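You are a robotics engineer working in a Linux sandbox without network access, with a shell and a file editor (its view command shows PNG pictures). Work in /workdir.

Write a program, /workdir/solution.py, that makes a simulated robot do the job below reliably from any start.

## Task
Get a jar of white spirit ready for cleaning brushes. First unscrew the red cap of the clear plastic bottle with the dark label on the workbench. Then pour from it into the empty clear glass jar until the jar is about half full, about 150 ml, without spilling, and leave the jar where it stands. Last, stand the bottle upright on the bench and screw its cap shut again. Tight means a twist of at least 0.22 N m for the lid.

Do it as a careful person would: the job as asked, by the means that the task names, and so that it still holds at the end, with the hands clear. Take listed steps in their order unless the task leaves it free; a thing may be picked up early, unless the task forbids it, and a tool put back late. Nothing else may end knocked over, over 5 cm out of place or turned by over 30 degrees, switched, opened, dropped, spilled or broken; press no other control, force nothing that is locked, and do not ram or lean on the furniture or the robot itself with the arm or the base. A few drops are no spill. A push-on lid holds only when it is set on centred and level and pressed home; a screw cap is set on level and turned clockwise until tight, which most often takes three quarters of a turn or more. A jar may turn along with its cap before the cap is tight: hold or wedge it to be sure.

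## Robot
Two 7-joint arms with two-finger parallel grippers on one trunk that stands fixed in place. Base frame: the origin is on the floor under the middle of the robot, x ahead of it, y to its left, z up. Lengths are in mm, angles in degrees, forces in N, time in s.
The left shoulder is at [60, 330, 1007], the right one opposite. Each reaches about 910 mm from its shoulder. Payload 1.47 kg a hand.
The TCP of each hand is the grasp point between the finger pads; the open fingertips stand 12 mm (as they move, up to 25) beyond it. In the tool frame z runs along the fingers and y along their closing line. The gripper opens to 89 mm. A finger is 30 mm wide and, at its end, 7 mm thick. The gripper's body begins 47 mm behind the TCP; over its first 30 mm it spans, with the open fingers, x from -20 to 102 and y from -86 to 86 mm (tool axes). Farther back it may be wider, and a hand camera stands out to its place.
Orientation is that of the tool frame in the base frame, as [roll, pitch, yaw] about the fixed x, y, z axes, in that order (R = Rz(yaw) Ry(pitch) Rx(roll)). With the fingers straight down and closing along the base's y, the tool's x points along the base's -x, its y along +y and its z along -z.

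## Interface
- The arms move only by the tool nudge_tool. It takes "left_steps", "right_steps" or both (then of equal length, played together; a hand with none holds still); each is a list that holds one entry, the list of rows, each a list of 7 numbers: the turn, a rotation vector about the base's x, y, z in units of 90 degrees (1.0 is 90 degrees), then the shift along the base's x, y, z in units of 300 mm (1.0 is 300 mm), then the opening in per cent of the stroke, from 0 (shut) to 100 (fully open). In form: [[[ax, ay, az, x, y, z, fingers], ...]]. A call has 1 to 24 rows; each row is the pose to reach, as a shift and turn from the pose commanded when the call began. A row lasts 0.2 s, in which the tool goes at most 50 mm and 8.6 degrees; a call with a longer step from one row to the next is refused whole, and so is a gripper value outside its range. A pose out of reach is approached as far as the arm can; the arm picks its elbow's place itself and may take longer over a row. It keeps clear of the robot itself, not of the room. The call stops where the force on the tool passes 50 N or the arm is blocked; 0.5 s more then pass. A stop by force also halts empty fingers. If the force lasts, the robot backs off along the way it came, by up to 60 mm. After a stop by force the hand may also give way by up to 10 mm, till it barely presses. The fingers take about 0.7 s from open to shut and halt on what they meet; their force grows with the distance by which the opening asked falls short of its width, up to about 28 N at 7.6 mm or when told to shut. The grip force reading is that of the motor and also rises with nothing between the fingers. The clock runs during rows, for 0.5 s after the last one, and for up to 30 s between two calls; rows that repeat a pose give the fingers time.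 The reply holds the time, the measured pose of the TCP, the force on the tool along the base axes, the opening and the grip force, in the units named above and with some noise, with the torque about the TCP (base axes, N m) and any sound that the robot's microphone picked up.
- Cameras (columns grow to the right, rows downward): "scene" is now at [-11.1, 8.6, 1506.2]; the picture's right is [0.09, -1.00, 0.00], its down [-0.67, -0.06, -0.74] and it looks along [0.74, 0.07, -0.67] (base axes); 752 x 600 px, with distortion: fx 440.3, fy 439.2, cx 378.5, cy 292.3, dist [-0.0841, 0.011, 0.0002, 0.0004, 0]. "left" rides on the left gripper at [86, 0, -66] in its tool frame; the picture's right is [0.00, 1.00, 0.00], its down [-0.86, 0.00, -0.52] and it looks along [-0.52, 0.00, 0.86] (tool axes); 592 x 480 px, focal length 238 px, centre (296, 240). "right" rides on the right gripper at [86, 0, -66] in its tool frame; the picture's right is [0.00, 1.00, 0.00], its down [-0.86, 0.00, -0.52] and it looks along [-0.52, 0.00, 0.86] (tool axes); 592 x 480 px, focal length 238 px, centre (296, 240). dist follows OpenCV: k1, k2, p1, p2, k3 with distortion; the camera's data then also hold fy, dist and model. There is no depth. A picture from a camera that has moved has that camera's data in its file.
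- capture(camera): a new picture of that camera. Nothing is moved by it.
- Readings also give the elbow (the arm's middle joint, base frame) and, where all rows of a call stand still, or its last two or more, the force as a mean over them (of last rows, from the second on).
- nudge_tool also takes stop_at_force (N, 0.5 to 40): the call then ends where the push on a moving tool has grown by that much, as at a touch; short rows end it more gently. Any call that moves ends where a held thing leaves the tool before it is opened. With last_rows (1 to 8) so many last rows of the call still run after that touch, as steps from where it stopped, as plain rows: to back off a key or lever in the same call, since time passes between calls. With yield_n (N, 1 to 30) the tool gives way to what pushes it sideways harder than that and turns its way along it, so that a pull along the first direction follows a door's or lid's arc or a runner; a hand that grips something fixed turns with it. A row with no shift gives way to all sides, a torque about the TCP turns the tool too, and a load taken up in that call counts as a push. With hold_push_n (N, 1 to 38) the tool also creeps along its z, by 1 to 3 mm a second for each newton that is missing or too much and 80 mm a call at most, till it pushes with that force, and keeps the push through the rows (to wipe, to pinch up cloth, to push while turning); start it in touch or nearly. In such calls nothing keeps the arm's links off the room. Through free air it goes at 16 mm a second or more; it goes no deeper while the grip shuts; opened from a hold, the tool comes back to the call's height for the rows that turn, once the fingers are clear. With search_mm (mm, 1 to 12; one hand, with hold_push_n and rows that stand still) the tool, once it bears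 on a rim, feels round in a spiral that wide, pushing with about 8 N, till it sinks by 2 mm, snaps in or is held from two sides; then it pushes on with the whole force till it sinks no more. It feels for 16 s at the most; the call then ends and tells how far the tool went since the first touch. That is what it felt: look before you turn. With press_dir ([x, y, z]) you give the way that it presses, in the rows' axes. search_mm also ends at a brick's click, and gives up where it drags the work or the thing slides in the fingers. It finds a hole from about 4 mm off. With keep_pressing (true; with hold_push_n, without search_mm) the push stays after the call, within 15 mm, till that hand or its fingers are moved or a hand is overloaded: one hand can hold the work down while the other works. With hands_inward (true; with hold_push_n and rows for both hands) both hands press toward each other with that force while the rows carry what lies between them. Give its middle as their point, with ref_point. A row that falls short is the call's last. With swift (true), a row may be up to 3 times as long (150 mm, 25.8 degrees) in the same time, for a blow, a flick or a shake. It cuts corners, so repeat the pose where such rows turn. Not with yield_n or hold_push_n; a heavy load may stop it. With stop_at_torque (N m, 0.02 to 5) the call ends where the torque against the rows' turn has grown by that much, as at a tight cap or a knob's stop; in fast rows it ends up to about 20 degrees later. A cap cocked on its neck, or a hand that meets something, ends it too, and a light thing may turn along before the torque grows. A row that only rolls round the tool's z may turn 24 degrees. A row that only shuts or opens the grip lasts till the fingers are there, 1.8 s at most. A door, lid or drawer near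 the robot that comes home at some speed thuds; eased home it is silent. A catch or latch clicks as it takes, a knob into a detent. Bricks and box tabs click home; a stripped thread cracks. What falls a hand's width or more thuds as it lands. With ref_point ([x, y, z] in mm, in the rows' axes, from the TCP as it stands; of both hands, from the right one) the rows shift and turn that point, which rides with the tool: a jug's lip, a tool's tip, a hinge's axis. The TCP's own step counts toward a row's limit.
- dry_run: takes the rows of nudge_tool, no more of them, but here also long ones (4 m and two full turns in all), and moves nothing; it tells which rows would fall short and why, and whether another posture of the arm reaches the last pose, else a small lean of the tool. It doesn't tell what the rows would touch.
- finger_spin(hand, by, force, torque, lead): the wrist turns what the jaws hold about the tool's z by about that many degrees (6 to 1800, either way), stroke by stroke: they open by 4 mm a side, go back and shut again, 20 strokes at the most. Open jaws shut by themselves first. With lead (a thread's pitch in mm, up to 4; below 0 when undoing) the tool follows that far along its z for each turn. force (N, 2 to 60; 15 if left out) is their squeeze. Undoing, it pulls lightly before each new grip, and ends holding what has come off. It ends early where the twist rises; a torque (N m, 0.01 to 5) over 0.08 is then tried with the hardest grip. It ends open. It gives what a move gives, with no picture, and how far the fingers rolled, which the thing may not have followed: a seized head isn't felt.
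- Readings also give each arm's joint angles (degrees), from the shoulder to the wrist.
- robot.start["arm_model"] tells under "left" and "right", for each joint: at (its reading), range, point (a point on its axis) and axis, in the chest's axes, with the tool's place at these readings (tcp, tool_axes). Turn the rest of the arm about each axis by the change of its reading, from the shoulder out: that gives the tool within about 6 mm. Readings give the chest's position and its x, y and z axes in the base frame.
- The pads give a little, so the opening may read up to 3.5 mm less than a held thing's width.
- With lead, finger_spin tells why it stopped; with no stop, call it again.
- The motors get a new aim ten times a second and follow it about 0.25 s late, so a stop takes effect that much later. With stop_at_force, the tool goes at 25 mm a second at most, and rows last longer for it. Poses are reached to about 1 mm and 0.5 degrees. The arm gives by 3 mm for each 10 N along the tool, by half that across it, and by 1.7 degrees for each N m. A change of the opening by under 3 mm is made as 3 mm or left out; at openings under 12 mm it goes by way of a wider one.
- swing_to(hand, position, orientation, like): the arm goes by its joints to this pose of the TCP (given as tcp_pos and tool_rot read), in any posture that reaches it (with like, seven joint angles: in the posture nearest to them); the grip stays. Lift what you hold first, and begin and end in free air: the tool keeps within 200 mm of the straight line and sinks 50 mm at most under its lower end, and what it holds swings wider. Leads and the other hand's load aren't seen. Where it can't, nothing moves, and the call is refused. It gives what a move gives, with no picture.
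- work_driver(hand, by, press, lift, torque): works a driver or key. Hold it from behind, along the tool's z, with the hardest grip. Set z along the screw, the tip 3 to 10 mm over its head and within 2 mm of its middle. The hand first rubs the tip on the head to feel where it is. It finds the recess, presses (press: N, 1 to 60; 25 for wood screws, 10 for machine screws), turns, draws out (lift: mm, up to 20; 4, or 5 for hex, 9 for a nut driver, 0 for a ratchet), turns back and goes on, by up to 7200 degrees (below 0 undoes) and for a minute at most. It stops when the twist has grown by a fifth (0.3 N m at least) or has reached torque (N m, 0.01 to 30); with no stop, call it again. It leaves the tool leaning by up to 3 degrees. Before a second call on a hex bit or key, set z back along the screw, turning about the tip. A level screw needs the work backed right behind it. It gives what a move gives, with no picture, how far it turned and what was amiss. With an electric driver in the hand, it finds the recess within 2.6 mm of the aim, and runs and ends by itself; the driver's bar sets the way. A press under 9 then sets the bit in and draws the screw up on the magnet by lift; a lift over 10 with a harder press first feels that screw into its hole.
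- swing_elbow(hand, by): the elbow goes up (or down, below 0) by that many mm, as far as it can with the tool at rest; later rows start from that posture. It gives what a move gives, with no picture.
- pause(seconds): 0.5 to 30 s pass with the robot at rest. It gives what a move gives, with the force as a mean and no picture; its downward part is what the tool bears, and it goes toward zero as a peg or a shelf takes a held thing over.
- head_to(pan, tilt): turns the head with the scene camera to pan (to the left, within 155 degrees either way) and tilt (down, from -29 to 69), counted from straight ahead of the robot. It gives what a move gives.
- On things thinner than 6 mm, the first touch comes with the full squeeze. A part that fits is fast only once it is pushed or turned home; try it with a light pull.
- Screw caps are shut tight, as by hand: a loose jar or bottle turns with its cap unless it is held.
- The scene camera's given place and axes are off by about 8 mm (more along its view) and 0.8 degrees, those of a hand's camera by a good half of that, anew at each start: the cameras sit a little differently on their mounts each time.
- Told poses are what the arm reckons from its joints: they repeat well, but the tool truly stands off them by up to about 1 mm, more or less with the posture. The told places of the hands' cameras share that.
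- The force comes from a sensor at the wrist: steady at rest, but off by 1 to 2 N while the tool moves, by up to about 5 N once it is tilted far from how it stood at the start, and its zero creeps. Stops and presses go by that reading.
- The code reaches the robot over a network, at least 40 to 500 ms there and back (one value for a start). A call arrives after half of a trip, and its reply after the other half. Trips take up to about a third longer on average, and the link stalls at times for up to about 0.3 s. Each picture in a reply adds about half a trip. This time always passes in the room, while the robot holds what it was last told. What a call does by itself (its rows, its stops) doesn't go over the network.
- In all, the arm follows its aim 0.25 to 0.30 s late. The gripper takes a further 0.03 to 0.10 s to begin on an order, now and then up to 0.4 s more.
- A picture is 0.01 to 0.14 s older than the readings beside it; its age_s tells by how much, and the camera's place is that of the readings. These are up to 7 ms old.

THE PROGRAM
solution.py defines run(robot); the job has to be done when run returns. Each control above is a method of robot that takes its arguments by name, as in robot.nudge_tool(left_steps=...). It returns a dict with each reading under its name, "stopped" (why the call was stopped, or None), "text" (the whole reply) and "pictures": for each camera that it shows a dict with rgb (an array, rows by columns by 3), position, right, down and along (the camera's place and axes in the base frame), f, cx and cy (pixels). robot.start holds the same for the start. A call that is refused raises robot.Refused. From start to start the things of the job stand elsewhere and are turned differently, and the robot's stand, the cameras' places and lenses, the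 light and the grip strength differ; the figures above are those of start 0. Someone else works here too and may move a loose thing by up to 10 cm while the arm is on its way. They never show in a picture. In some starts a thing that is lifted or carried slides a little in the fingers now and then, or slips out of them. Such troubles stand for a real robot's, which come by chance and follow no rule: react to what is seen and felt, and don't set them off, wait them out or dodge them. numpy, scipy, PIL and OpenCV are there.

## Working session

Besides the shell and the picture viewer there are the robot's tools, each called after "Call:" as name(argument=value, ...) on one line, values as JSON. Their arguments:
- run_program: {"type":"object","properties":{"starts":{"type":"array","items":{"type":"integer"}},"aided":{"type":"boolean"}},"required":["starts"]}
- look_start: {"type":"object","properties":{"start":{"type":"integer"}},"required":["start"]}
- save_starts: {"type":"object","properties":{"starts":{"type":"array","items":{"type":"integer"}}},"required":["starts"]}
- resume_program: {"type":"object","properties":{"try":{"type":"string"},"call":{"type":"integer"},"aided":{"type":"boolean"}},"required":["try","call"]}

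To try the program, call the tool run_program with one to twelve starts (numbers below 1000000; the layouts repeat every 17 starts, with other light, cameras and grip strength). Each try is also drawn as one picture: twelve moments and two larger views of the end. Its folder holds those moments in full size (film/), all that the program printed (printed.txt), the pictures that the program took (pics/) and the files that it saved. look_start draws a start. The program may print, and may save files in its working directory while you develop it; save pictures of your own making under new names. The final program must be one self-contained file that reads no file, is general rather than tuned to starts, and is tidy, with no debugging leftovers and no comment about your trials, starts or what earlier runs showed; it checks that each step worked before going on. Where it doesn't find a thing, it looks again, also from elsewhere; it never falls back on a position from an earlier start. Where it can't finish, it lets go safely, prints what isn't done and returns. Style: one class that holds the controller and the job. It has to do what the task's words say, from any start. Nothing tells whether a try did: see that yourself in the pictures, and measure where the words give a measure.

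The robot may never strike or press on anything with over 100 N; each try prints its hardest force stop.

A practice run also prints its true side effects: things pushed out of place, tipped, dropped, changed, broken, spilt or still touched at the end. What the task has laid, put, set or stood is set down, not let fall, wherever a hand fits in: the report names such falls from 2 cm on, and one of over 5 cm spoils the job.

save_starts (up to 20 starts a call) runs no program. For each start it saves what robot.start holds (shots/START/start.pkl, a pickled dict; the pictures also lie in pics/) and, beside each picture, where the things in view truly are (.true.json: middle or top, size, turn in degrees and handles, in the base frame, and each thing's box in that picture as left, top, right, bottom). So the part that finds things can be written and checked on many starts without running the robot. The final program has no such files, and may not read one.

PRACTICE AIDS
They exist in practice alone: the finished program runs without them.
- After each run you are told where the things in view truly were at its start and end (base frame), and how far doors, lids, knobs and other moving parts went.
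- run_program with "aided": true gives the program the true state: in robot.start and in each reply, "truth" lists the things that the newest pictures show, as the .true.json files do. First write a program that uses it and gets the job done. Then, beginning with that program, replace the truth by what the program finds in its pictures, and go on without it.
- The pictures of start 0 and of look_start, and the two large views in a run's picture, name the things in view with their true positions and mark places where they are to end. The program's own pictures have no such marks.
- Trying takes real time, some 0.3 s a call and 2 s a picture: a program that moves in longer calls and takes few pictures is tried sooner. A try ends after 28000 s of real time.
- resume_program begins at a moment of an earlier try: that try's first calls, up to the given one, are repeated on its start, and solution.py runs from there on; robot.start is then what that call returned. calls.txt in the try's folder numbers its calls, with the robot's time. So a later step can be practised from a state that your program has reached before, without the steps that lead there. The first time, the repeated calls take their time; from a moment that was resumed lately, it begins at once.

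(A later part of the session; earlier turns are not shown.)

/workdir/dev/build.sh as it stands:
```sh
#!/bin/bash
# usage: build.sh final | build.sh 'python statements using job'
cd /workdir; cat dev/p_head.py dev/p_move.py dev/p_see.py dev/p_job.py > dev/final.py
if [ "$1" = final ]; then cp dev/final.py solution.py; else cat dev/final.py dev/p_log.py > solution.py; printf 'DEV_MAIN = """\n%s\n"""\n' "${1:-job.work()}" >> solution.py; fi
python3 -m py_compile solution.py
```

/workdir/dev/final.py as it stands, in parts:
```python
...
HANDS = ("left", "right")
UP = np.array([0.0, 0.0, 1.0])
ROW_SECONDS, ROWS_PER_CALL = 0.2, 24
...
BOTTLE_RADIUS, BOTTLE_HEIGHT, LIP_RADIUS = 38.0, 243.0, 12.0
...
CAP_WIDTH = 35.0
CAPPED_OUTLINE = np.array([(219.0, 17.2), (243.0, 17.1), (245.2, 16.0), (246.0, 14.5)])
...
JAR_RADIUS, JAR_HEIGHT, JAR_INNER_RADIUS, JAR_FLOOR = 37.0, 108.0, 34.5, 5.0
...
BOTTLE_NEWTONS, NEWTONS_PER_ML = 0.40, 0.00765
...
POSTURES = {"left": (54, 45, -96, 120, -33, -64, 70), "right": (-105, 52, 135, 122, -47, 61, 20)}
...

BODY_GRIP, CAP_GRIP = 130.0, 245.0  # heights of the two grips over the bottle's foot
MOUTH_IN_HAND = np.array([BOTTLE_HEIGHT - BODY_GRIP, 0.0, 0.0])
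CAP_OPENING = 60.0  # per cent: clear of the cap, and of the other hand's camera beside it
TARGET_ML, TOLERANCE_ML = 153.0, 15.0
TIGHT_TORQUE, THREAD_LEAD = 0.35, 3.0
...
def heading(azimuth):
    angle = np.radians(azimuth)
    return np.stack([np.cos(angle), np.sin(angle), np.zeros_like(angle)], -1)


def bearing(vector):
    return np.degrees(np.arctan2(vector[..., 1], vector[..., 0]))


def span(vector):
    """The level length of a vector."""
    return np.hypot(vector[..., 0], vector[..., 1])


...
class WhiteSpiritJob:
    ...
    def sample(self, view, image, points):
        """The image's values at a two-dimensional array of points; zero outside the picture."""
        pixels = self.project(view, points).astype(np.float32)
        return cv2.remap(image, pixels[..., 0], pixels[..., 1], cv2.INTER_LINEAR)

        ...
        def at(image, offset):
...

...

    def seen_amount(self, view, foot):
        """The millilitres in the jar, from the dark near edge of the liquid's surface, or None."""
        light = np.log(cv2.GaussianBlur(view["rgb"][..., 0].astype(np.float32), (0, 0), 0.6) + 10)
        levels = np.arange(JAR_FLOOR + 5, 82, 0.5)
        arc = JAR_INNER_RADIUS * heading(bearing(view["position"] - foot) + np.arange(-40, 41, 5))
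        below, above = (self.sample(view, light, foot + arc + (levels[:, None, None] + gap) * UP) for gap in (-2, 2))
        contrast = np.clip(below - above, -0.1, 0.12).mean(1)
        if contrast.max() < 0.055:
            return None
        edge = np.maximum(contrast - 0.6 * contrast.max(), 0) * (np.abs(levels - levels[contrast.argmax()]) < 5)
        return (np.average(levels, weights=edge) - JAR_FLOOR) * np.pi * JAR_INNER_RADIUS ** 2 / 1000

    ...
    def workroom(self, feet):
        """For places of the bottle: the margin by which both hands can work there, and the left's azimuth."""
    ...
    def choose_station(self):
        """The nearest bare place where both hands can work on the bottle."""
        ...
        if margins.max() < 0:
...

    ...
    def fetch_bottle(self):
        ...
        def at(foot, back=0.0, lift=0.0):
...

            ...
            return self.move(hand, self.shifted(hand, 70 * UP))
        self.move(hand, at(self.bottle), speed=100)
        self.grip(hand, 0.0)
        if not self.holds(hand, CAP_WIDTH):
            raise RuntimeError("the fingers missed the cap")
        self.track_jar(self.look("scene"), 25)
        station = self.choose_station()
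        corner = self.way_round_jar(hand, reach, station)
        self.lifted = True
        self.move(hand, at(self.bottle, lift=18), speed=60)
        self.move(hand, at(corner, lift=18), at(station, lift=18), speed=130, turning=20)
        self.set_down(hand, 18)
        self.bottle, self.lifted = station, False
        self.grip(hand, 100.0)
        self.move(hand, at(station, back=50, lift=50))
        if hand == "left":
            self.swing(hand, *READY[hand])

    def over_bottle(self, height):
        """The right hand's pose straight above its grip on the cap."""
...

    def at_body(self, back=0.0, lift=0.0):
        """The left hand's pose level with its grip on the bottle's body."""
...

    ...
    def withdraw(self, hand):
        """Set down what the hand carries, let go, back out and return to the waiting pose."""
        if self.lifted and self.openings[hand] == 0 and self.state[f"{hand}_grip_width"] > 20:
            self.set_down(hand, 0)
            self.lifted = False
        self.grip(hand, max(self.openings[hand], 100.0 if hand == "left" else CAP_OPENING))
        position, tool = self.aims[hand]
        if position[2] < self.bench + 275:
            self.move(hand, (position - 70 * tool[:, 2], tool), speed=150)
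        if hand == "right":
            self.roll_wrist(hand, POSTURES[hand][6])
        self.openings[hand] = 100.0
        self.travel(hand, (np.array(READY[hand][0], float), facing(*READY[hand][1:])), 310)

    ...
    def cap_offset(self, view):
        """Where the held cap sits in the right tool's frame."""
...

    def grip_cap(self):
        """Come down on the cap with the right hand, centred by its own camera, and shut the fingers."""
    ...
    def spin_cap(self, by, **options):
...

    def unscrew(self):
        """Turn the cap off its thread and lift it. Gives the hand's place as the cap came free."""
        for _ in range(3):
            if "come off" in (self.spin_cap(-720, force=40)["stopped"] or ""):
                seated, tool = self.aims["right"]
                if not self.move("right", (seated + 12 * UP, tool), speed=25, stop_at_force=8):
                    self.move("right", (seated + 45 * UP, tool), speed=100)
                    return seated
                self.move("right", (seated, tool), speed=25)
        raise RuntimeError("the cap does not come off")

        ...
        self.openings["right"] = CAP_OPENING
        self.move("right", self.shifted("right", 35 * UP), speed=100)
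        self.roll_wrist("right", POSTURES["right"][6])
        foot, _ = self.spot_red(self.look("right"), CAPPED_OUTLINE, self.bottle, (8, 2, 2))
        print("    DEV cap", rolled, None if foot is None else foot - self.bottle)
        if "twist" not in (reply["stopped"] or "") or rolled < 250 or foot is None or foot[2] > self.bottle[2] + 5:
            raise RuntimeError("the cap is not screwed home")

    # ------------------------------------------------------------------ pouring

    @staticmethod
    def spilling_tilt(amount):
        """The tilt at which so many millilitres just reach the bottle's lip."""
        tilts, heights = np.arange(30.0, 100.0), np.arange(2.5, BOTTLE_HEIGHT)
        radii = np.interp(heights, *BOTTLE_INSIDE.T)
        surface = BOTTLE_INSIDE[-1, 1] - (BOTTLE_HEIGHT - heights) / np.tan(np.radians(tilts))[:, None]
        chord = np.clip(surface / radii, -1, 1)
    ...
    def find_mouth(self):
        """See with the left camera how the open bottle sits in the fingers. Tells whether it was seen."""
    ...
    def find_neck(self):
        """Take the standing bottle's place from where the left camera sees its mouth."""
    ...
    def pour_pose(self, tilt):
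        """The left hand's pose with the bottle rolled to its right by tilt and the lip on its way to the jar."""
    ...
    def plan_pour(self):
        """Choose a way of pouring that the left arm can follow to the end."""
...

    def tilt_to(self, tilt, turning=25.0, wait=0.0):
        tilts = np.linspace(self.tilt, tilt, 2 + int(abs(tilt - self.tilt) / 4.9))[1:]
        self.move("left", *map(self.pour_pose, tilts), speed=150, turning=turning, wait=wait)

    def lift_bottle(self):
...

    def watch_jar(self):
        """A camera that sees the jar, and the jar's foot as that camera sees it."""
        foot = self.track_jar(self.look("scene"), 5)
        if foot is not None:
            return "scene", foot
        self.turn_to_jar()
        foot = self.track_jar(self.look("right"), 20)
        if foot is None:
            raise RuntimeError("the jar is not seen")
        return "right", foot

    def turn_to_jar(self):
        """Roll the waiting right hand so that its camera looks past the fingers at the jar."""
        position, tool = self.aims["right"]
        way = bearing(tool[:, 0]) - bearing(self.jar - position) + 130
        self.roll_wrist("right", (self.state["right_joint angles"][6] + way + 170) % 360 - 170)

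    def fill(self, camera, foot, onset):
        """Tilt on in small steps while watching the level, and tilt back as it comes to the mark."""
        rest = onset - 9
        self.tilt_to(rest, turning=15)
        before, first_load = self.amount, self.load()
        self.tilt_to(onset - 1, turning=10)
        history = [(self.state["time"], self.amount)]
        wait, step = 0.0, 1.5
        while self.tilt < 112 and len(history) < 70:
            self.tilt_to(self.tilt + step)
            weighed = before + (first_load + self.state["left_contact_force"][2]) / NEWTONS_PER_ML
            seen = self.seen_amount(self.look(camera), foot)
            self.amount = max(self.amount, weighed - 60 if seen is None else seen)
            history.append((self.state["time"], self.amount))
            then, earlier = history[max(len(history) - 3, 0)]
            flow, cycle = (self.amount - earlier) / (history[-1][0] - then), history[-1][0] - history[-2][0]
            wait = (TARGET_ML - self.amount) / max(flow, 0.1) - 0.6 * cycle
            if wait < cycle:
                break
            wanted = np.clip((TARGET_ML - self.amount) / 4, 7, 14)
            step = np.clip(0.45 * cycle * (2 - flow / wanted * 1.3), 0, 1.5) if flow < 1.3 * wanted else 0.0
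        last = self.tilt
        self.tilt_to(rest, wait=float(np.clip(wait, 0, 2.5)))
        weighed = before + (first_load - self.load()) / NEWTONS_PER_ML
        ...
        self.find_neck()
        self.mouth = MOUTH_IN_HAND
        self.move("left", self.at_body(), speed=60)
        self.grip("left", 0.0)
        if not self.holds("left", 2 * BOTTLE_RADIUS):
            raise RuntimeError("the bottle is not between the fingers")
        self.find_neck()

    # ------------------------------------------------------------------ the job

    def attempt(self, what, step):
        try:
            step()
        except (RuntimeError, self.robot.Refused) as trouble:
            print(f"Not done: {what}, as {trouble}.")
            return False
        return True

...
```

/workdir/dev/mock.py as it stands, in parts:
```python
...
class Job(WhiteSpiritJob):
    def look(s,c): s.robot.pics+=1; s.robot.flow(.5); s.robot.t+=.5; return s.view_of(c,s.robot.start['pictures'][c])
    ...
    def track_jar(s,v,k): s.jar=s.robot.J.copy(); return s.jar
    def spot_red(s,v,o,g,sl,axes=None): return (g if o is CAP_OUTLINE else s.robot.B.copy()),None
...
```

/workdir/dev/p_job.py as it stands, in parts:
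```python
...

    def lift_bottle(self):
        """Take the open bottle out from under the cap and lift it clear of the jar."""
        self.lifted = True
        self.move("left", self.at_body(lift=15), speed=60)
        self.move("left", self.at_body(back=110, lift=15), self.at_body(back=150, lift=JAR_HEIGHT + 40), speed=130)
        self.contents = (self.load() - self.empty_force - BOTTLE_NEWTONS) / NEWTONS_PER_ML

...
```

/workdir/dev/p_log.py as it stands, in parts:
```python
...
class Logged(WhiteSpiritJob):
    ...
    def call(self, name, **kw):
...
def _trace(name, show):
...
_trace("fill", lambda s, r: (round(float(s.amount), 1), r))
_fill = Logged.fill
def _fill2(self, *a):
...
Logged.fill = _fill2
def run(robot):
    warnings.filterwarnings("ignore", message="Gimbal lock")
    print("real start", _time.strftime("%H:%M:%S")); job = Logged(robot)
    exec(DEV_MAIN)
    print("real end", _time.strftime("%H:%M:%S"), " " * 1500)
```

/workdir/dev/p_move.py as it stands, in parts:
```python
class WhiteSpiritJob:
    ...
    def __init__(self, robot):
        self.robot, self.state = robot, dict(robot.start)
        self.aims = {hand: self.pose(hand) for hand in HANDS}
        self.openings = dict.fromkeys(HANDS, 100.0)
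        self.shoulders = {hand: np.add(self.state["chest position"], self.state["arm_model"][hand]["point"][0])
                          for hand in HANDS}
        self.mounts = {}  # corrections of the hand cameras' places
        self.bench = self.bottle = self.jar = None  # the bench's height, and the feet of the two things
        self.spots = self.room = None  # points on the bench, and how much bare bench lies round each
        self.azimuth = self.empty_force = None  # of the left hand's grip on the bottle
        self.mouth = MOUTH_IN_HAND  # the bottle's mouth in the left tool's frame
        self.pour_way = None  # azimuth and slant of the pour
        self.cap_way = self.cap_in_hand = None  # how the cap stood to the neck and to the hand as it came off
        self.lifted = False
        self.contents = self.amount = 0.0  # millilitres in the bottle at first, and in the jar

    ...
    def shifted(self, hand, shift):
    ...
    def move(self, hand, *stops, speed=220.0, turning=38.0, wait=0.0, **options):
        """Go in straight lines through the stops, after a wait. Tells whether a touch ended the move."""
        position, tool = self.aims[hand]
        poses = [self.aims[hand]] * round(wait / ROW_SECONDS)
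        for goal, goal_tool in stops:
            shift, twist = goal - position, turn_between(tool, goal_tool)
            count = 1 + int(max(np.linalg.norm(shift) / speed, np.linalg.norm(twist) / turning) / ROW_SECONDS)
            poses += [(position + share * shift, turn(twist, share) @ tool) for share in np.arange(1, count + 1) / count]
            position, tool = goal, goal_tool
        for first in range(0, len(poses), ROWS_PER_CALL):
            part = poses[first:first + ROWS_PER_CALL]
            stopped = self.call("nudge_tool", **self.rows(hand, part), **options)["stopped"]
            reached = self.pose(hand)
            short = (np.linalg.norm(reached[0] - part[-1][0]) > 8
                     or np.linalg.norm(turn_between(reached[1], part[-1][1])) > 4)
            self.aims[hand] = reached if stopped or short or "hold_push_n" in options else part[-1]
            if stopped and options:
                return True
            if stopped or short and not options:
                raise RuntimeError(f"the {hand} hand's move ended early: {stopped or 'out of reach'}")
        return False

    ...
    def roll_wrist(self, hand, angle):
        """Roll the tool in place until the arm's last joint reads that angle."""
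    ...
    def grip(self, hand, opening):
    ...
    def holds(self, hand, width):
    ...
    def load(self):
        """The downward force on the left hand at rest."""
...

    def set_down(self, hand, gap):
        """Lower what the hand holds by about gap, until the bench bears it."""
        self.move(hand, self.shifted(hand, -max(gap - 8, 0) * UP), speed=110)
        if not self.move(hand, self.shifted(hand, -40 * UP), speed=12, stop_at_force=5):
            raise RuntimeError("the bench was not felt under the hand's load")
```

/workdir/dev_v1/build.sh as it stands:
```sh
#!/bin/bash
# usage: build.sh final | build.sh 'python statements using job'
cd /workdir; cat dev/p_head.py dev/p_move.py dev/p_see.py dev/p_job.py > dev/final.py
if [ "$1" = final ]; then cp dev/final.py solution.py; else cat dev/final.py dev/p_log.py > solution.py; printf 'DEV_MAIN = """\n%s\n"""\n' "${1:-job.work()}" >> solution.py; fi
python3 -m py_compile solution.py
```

```bash
cd /workdir && cp -r dev dev_v2 && python3 - <<'EOF'
import re
def sub(path, old, new):
    s=open(path).read(); assert s.count(old)==1,(path,old,s.count(old)); open(path,'w').write(s.replace(old,new))
def between(path, a, b, new):
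    s=open(path).read(); i=s.index(a); j=s.index(b,i); open(path,'w').write(s[:i]+new+s[j:])
H,M,S,J,L=('dev/p_%s.py'%n for n in 'head move see job log'.split())
sub(H,"BODY_GRIP, CAP_GRIP = 130.0, 245.0  # heights of the two grips over the bottle's foot\n",
 "BODY_GRIP, CAP_GRIP = 130.0, 245.0  # heights of the two grips over the bottle's foot\nLOOSE_GRIP = 26.0  # height of the grip on the cap alone, over the cap's lower face\n")
sub(H,"TARGET_ML, TOLERANCE_ML = 153.0, 15.0","TARGET_ML, TOLERANCE_ML, ML_PER_DEGREE = 152.0, 15.0, 33.0")
sub(M,"        self.lifted = False\n","        self.carried = dict.fromkeys(HANDS)  # the height of each hand's grip on what it has lifted\n")
sub(M,'''            if stopped and options:
                return True
''','''            if "(right hand): the held thing left" in (stopped or "") and self.carried["right"] == LOOSE_GRIP:
                print("The cap has slipped out of the fingers.")
                self.carried["right"] = None
                return self.move(hand, *stops, speed=speed, turning=turning, **options)
            if stopped and options:
                return True
''')
s=open(M).read(); i=s.index("    def set_down"); open(M,'w').write(s[:i]+'''    def set_down(self, hand):
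        """Lower what the hand carries until the bench bears it."""
        gap = self.aims[hand][0][2] - self.bench - self.carried[hand]
        if not self.move(hand, self.shifted(hand, -(gap + 25) * UP), speed=14, stop_at_force=5):
            raise RuntimeError("the bench was not felt under the hand's load")
        self.carried[hand] = None

''')
sub(S,"    def seen_amount(self, view, foot):",'''    def shows_wall(self, view, foot):
        """Whether the white arms leave this view of the jar's near wall free, with some room to spare."""
        arc = (JAR_RADIUS + 10) * heading(bearing(view["position"] - foot) + np.arange(-60, 61, 10))
        white = (view["rgb"][..., 2] > 0.7 * view["rgb"][..., 0]).astype(np.float32)
        return self.sample(view, white, foot + arc + np.arange(0, 70, 8)[:, None, None] * UP).mean() < 0.03

    def seen_amount(self, view, foot):''')
sub(J,'''        self.lifted = True
        self.move(hand, at(self.bottle, lift=18), speed=60)''','''        self.carried[hand] = CAP_GRIP
        self.move(hand, at(self.bottle, lift=18), speed=60)''')
sub(J,'''        self.set_down(hand, 18)
        self.bottle, self.lifted = station, False
''','''        self.set_down(hand)
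        self.bottle = station
''')
sub(J,'''        if self.lifted and self.openings[hand] == 0 and self.state[f"{hand}_grip_width"] > 20:
            self.set_down(hand, 0)
            self.lifted = False
''','''        if self.carried[hand] and self.state[f"{hand}_grip_width"] > 20:
            if self.carried[hand] == BODY_GRIP and self.tilt > 5:
                raise RuntimeError("the bottle would fall over if it were let go")
            self.set_down(hand)
        self.carried[hand] = None
''')
between(J,"    def unscrew(self):","    # ------------------------------------------------------------------ pouring",'''    def cap_height(self):
        """Look at the neck past the open fingers. Gives how far the cap stands over its closed place, or None."""
        self.openings["right"] = CAP_OPENING
        self.move("right", (self.over_bottle(45)[0], self.aims["right"][1]), speed=100)
        self.roll_wrist("right", POSTURES["right"][6])
        foot, _ = self.spot_red(self.look("right"), CAPPED_OUTLINE, self.bottle, (12, 3, 3))
        return None if foot is None or foot[2] < self.bottle[2] - 6 else foot[2] - self.bottle[2]

    def unscrew(self):
        """Turn the cap off its thread and lift it. Gives the hand's place as the cap came free."""
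        for _ in range(3):
            if "come off" in (self.spin_cap(-720, force=40)["stopped"] or ""):
                seated, tool = self.aims["right"]
                self.carried["right"] = LOOSE_GRIP
                if not self.move("right", (seated + 12 * UP, tool), speed=25, stop_at_force=8):
                    self.move("right", (seated + 45 * UP, tool), speed=100)
                    return seated
                self.carried["right"] = None
                self.move("right", (seated, tool), speed=25)
        raise RuntimeError("the cap does not come off")

    def uncap(self):
        """Take the cap off and note the way back onto the neck."""
        for _ in range(3):
            self.grip_cap()
            seated = self.unscrew()
            self.find_neck()
            self.cap_way = seated - self.bottle, self.aims["right"][1], self.state["right_joint angles"][6]
            if self.holds("right", CAP_WIDTH):
                offset = self.cap_offset(self.look("right"))
                self.cap_in_hand = np.zeros(3) if offset is None else offset
                return
            if self.cap_height() is None:
                return
        raise RuntimeError("the cap keeps slipping back onto the neck")

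    def seat_cap(self, search):
        """Set the held cap on the neck, feeling for the way in if it lands on the lip. Tells whether it sits."""
        offset, tool, wrist = self.cap_way
        self.roll_wrist("right", wrist)
        in_hand = self.cap_offset(self.look("right"))
        seated = self.bottle + offset - (0 if in_hand is None else tool @ (in_hand - self.cap_in_hand))
        self.move("right", (seated + 30 * UP, tool), (seated + 15 * UP, tool), speed=80)
        self.move("right", (seated - 6 * UP, tool), speed=10, stop_at_force=3)
        if self.holds("right", CAP_WIDTH) and self.aims["right"][0][2] > seated[2] + 4:
            self.move("right", wait=0.6, hold_push_n=8, search_mm=search)
        if not self.holds("right", CAP_WIDTH) or self.aims["right"][0][2] > seated[2] + 5:
            self.move("right", (seated + 45 * UP, tool), speed=60)
            return False
        self.carried["right"] = None
        self.grip("right", CAP_OPENING)
        self.move("right", (self.bottle + offset, tool), speed=60)
        return True

    def screw_cap(self):
        """Turn the seated cap tight. Tells whether it has gone all the way down its thread."""
        rolled = 0.0
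        for _ in range(2):
            reply = self.spin_cap(720, force=30, torque=TIGHT_TORQUE)
            rolled += reply["fingers rolled"]
            if reply["stopped"]:
                break
        height = self.cap_height()
        return "torque asked for" in (reply["stopped"] or "") and rolled > 180 and height is not None and height < 5

    def regain_cap(self):
        """Get the cap into the right hand again, from the neck or from the bench."""
        if self.cap_height() is not None:
            return self.uncap()
        raise RuntimeError("the cap is lost")

    def recap(self):
        """Put the cap back on and screw it tight, starting afresh where it doesn't go home."""
        for search in (4, 6, 8, 8):
            if not self.holds("right", CAP_WIDTH):
                self.regain_cap()
            self.find_neck()
            if self.seat_cap(search) and self.screw_cap():
                return
        raise RuntimeError("the cap does not screw home")

''')
sub(M,"        self.cap_way = self.cap_in_hand = None  # how the cap stood to the neck and to the hand as it came off\n",
"        self.cap_way, self.cap_in_hand = None, np.zeros(3)  # the cap's place to the neck and the hand as it came off\n")
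sub(J,'''    def tilt_to(self, tilt, turning=25.0, wait=0.0):
        tilts = np.linspace(self.tilt, tilt, 2 + int(abs(tilt - self.tilt) / 4.9))[1:]
        self.move("left", *map(self.pour_pose, tilts), speed=150, turning=turning, wait=wait)
''','''    def tilt_to(self, tilt, turning=25.0):
        tilts = np.linspace(self.tilt, tilt, 2 + int(abs(tilt - self.tilt) / (0.98 * ROW_SECONDS * turning)))[1:]
        self.move("left", *map(self.pour_pose, tilts), speed=150, turning=turning)
''')
sub(J,'''        self.lifted = True
        self.move("left", self.at_body(lift=15), speed=60)''','''        self.carried["left"] = BODY_GRIP
        self.move("left", self.at_body(lift=15), speed=60)''')
between(J,"    def watch_jar(self):","    # ------------------------------------------------------------------ the job",'''    def watch_jar(self):
        """A camera with a free view of the jar, and the jar's foot as that camera sees it."""
        view = self.look("scene")
        foot = self.track_jar(view, 12)
        if foot is not None and self.shows_wall(view, foot):
            return "scene", foot
        position, tool = self.aims["right"]
        way = bearing(tool[:, 0]) - bearing(self.jar - position) + 130
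        self.roll_wrist("right", (self.state["right_joint angles"][6] + way + 170) % 360 - 170)
        closer = self.track_jar(self.look("right"), 20)
        return ("scene", foot) if closer is None else ("right", closer)

    def approach_jar(self, ready):
        """Tilt the bottle up to the jar in stages, starting again if the jar moves. Gives what watch_jar gives."""
        for _ in range(4):
            planned = self.jar
            self.plan_pour()
            self.move("left", self.pour_pose(0), speed=200, turning=25)
            for tilt, turning in ((min(ready - 15, 40), 25), (ready, 15)):
                self.find_mouth()
                self.track_jar(self.look("scene"), 12)
                if span(self.jar - planned) < 30:
                    self.tilt_to(tilt, turning)
            if span(self.jar - planned) < 30:
                self.find_mouth()
                camera, foot = self.watch_jar()
                if foot is not None and span(self.jar - planned) < 30:
                    return camera, foot
            self.move("left", self.shifted("left", 40 * UP))
            self.tilt_to(0)
        raise RuntimeError("the jar is not seen to stand under the bottle's lip")

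    def fill(self, camera, foot, first):
        """Tilt on in small steps while watching the level, and back as it comes to the mark. Gives the last tilt."""
        self.tilt_to(first, turning=10)
        before, first_load = self.amount, self.load()

        def gauge():
            weighed = before + (first_load + self.state["left_contact_force"][2]) / NEWTONS_PER_ML
            seen = self.seen_amount(self.look(camera), foot)
            if seen is not None and seen < weighed + 100:
                return seen
            return weighed if weighed > before + 70 else self.amount

        amounts, gain = [before] * 2, 0.0
        while self.amount + 1.1 * gain < TARGET_ML and self.tilt < 108 and len(amounts) < 70:
            wanted = np.clip((TARGET_ML - self.amount) / 5, 6, 16)
            self.tilt_to(self.tilt + np.clip((2 * wanted - gain) / ML_PER_DEGREE, 0, 1))
            self.amount = gauge()
            amounts.append(self.amount)
            gain = max(amounts[-1] - amounts[-3], 0) / 2
        last = self.tilt
        self.tilt_to(last - 12)
        self.call("pause", seconds=1)
        self.amount = gauge()
        return last

    def pour(self):
        """Bring the bottle to the jar and pour until the jar holds the amount."""
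        tilt = self.spilling_tilt(self.contents)
        camera, foot = self.approach_jar(tilt - 2)
        for _ in range(3):
            tilt = self.fill(camera, foot, tilt - 1)
            if self.amount > TARGET_ML - TOLERANCE_ML:
                return
        raise RuntimeError(f"only about {self.amount:.0f} ml came out of the bottle")

    def return_bottle(self):
        """Right the bottle and bring it back to just short of its place under the cap."""
        if not self.holds("left", 2 * BOTTLE_RADIUS):
            raise RuntimeError("the bottle has slipped out of the fingers")
        if self.tilt > 1:
            self.tilt_to(0)
        if self.workroom(self.bottle[None])[0][0] < -15:
            self.bottle = self.choose_station()
            self.azimuth = self.workroom(self.bottle[None])[1][0]
            self.move("right", (self.over_bottle(53)[0], self.aims["right"][1]), speed=120)
        self.move("left", self.at_body(back=150, lift=JAR_HEIGHT + 45), speed=200, turning=25)

    def stand_bottle(self):
        """Stand the open bottle under the cap, let it settle, and hold it again."""
        self.find_mouth()
        self.move("left", self.at_body(back=110, lift=18), self.at_body(lift=18), speed=130)
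        self.set_down("left")
        self.grip("left", 100.0)
        self.find_neck()
        self.mouth = MOUTH_IN_HAND
        self.move("left", self.at_body(), speed=60)
        self.grip("left", 0.0)
        if not self.holds("left", 2 * BOTTLE_RADIUS):
            raise RuntimeError("the bottle is not between the fingers")

''')
between(J,"    def attempt(self, what, step):","def run(robot):",'''    def attempt(self, what, step, tries=1):
        """Carry out a step of the job, and say so if it fails. Tells whether it worked."""
        for left in reversed(range(tries)):
            try:
                step()
                return True
            except (RuntimeError, self.robot.Refused) as trouble:
                print(f"{'Trying again' if left else 'Not done'}: {what}, as {trouble}.")
        return False

    def work(self):
        poured = closed = False
        if (self.attempt("finding the things", self.look_around) and self.attempt("taking the bottle", self.take_bottle)
                and self.attempt("unscrewing the cap", self.uncap)):
            poured = self.attempt("lifting the bottle", self.lift_bottle) and self.attempt("pouring", self.pour)
            closed = (self.attempt("bringing the bottle back", self.return_bottle, tries=3)
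                      and self.attempt("standing the bottle", self.stand_bottle)
                      and self.attempt("closing the bottle", self.recap, tries=2))
        for hand in HANDS[::-1]:
            self.attempt(f"clearing the {hand} hand", lambda: self.withdraw(hand), tries=2)
        print(f"The job is {'done' if poured and closed else 'not done'}. The jar holds about {self.amount:.0f} ml.")


''')
between(L,"_fill = Logged.fill","def run(robot):",'''_trace("cap_height", lambda s, r: r)
_trace("seat_cap", lambda s, r: r)
_trace("screw_cap", lambda s, r: r)
_trace("shows_wall", lambda s, r: bool(r))
''')
EOF
dev/build.sh; cat dev/mock.py | head -70; python3 dev/mock.py | tail -20
```

```text
import sys,pickle; sys.path.insert(0,'dev')
exec(open('dev/final.py').read())
from jarview import truth
warnings.simplefilter('ignore'); np.set_printoptions(precision=0,suppress=True,linewidth=200)
class Mock:
    class Refused(Exception): pass
    def __init__(m,i):
        m.start=pickle.load(open(f'shots/{i}/start.pkl','rb')); T=truth(i); m.B=T['white spirit bottle']*[1,1,0]+780*UP; m.J=T['brush jar']*[1,1,0]+780*UP; m.BR=np.eye(3)
        m.p={h:(np.array(m.start[h+'_tcp_pos']),Rotation.from_euler('xyz',m.start[h+'_tool_rot'],degrees=True).as_matrix()) for h in HANDS}
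        m.w={h:88.8 for h in HANDS}; m.held={}; m.t=0; m.vol=400; m.jar=0; m.cap='on'; m.low=1e9; m.near=1e9; m.calls=0; m.pics=0; m.tilts=[]
    def reply(m,stopped=None,dt=0,**k):
        m.t+=dt+.3; m.calls+=1; r=dict(time=m.t,stopped=stopped,text='',pictures={},**k)
        for h in HANDS:
            f=[0,0,-(0.4+m.vol*.00765) if h in m.held and m.B[2]>780.5 else 0]
            r.update({h+'_tcp_pos':m.p[h][0].tolist(),h+'_tool_rot':Rotation.from_matrix(m.p[h][1]).as_euler('xyz',degrees=True).tolist(),h+'_grip_width':m.w[h],h+'_finger_force':28*(m.w[h] in (34,75)),h+'_contact_force':f,h+'_mean force':f,h+'_joint angles':[0,0,0,0,0,0,20]})
        return r
    def flow(m,dt):
        tilt=np.degrees(np.arccos(np.clip(m.BR[2,2],-1,1)))
        for _ in range(int(round(dt/.1))):
            q=1.3*max(tilt-WhiteSpiritJob.spilling_tilt(m.vol),0)**1.8*.1 if tilt>50 else 0; m.vol-=q; m.jar+=q
    def nudge_tool(m,stop_at_force=None,**k):
        h='left' if 'left_steps' in k else 'right'; rows=np.array(k[h+'_steps'][0]); assert 1<=len(rows)<=24; p0,R0=m.p[h]
        for r in rows:
            p,R=p0+r[3:6]*300,Rotation.from_rotvec(r[:3]*90,degrees=True).as_matrix()@R0
            assert np.linalg.norm(p-m.p[h][0])<=50 and np.linalg.norm(turn_between(m.p[h][1],R))<=(8.6 if R[:,2]@m.p[h][1][:,2]<.99999 else 24)
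            m.p[h]=p,R
            if r[6]==0 and m.w[h] not in (34,75,0):
                up=(p-m.B)[2]; m.w[h]=0 if span(p-m.B)>8 else 34 if up>200 else 75
                if m.w[h] and not m.held: m.held[h]=((m.B-p)@R,R.T@m.BR)
            if r[6]>0:
                m.w[h]=r[6]*.888; m.held.pop(h,None)
                if h=='right' and m.cap=='held': m.cap='loose'
            if h in m.held:
                m.B,m.BR=p+R@m.held[h][0],R@m.held[h][1]; low=m.B[2]-38*np.sqrt(max(0,1-m.BR[2,2]**2))
                if m.BR[2,2]<.99: m.low=min(m.low,low-780)
                elif low<890: m.near=min(m.near,span(m.B-m.J)-75)
                if stop_at_force and m.B[2]<780:
                    m.p[h]=p+UP*(780-m.B[2]),R; m.B[2]=780; return m.reply('stopped in row: force',1)
            if h=='right' and m.cap=='held' and stop_at_force and p[2]<780+245+8: return m.reply('stopped in row: force',1)
            m.flow(.2); m.t+=.2
        m.flow(.8); return m.reply(dt=.5)
    def dry_run(m,**k): return m.reply()
    def pause(m,seconds): m.flow(seconds+.8); return m.reply(dt=seconds+.5)
    def head_to(m,**k): return m.reply(dt=1)
    def swing_to(m,hand,position,orientation,like): m.p[hand]=np.array(position,float),Rotation.from_euler('xyz',orientation,degrees=True).as_matrix(); return m.reply(dt=5)
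    def finger_spin(m,hand,by,**k):
        if by<0: m.cap='held'; m.p[hand]=m.p[hand][0]+9*UP,m.p[hand][1]; return m.reply('it has come off its thread and is still held',40)
        m.cap='tight'; m.w[hand]=50; return m.reply('the twist at the wrist rose to the torque asked for',40,**{'fingers rolled':400})
class Job(WhiteSpiritJob):
    def look(s,c): s.robot.pics+=1; s.robot.flow(.5); s.robot.t+=.5; return s.view_of(c,s.robot.start['pictures'][c])
    def survey(s,views): s.bottle,s.jar,s.bench=s.robot.B.copy(),s.robot.J.copy(),780.; s.map_bench([s.view_of(c,p) for c,p in s.robot.start['pictures'].items()])
    def aim_scene_camera(s,*a): return True
    def track_jar(s,v,k): s.jar=s.robot.J.copy(); return s.jar
    def spot_red(s,v,o,g,sl,axes=None): return (g if o is CAP_OUTLINE else s.robot.B.copy()),None
    def fit_outline(s,*a): return s.robot.B.copy(),0
    def spot_neck(s,v,r): return s.robot.B.copy()
    def seen_amount(s,v,f): s.robot.tilts.append(round(s.tilt,1)); return s.robot.jar if s.robot.jar>30 else None
    def way_round_jar(s,*a): s.corner=super().way_round_jar(*a); return s.corner
if __name__=='__main__':
  for i in range(17):
    m=Mock(i); B0=m.B.copy(); j=Job(m); j.corner=None; j.work()
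    print(i,B0[:2],'J',m.J[:2],'W',m.B,'via',j.corner,'az',round(j.azimuth),'jar',round(m.jar),m.cap,'low',round(m.low),'near',round(m.near),'t',round(m.t),m.calls,m.pics)
  print(np.array(m.tilts).tolist())
7 [731.  24.] J [778. 324.] W [ 620. -120.  780.] via [ 620. -120.  780.] az -39 jar 144 tight low 34 near 229 t 231 74 39
The job is done. The jar holds about 144 ml.
8 [ 593. -193.] J [765. 191.] W [ 593. -193.  780.] via None az -44 jar 144 tight low 34 near 320 t 209 64 35
The job is done. The jar holds about 144 ml.
9 [ 643. -203.] J [596.  41.] W [ 643. -203.  780.] via None az -30 jar 144 tight low 34 near 114 t 208 64 35
The job is done. The jar holds about 144 ml.
10 [755. -96.] J [624. 236.] W [ 650. -220.  780.] via [ 650. -220.  780.] az -43 jar 144 tight low 34 near 282 t 226 73 38
The job is done. The jar holds about 144 ml.
11 [ 614. -298.] J [709.  26.] W [ 614. -298.  780.] via None az -49 jar 144 tight low 34 near 214 t 209 64 35
The job is done. The jar holds about 144 ml.
12 [ 587. -164.] J [641. 259.] W [ 587. -164.  780.] via None az -43 jar 144 tight low 34 near 289 t 209 64 35
The job is done. The jar holds about 144 ml.
13 [ 689. -144.] J [746. 174.] W [ 630. -150.  780.] via [ 630. -150.  780.] az -40 jar 144 tight low 34 near 248 t 223 73 38
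The job is done. The jar holds about 144 ml.
14 [ 596. -332.] J [726. 216.] W [ 570. -300.  780.] via [ 570. -300.  780.] az -51 jar 144 tight low 34 near 401 t 226 73 38
The job is done. The jar holds about 144 ml.
15 [ 680. -238.] J [552. -50.] W [ 570. -290.  780.] via [ 570. -290.  780.] az -39 jar 144 tight low 34 near 103 t 224 73 38
The job is done. The jar holds about 144 ml.
16 [ 655. -219.] J [621. -13.] W [ 655. -219.  780.] via None az -31 jar 144 tight low 34 near 85 t 207 64 35
[85.4, 86.4, 87.3, 88.3, 89.3, 89.7, 90.0, 90.5, 90.9, 91.2, 91.3, 91.3, 91.3, 91.4, 79.4]
```

```bash
cd /workdir && python3 - <<'EOF'
def sub(path, old, new):
    s=open(path).read(); assert s.count(old)==1,(path,old,s.count(old)); open(path,'w').write(s.replace(old,new))
J='dev/p_job.py'
sub(J,'''            self.move("left", self.shifted("left", 40 * UP))
            self.tilt_to(0)
''','')
sub(J,'''        for _ in range(4):
            planned = self.jar
''','''        for _ in range(4):
            self.right_bottle()
            planned = self.jar
''')
sub(J,'''    def lift_bottle(self):''','''    def right_bottle(self):
        if not self.holds("left", 2 * BOTTLE_RADIUS):
            raise RuntimeError("the bottle has slipped out of the fingers")
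        if self.tilt > 1:
            self.tilt_to(0)

    def lift_bottle(self):''')
sub(J,'''        if not self.holds("left", 2 * BOTTLE_RADIUS):
            raise RuntimeError("the bottle has slipped out of the fingers")
        if self.tilt > 1:
            self.tilt_to(0)
        if self.workroom''','''        self.right_bottle()
        self.track_jar(self.look("scene"), 25)
        if self.workroom''')
sub(J,"tilt = self.spilling_tilt(self.contents)\n","tilt = self.spilling_tilt(self.contents - self.amount)\n")
sub(J,'''            poured = self.attempt("lifting the bottle", self.lift_bottle) and self.attempt("pouring", self.pour)
''','''            poured = (self.attempt("lifting the bottle", self.lift_bottle)
                      and self.attempt("pouring", self.pour, tries=2))
''')
EOF
dev/build.sh; python3 dev/mock.py | grep -v "job is done" | cut -c1-150| head -8
```

```text
0 [ 841. -271.] J [646.   0.] W [ 650. -230.  780.] via [ 650. -230.  780.] az -38 jar 144 tight low 34 near 105 t 225 73 39
1 [780.  -5.] J [725. 244.] W [ 620. -120.  780.] via [ 620. -120.  780.] az -39 jar 144 tight low 34 near 180 t 226 73 39
2 [ 701. -103.] J [664. 284.] W [ 620. -120.  780.] via [ 620. -120.  780.] az -39 jar 144 tight low 34 near 277 t 224 73 39
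3 [ 675. -343.] J [715. 193.] W [ 610. -270.  780.] via [ 610. -270.  780.] az -47 jar 144 tight low 34 near 338 t 226 73 39
4 [817.  28.] J [658.  14.] W [ 650. -230.  780.] via [ 650. -230.  780.] az -44 jar 144 tight low 34 near 51 t 226 73 39
5 [639.  54.] J [547. 304.] W [ 620. -120.  780.] via [ 620. -120.  780.] az -39 jar 144 tight low 34 near 191 t 226 73 39
6 [812.   2.] J [671. 130.] W [ 630. -150.  780.] via [ 630. -150.  780.] az -40 jar 144 tight low 34 near 114 t 226 73 39
7 [731.  24.] J [778. 324.] W [ 620. -120.  780.] via [ 620. -120.  780.] az -39 jar 144 tight low 34 near 229 t 231 74 40
```

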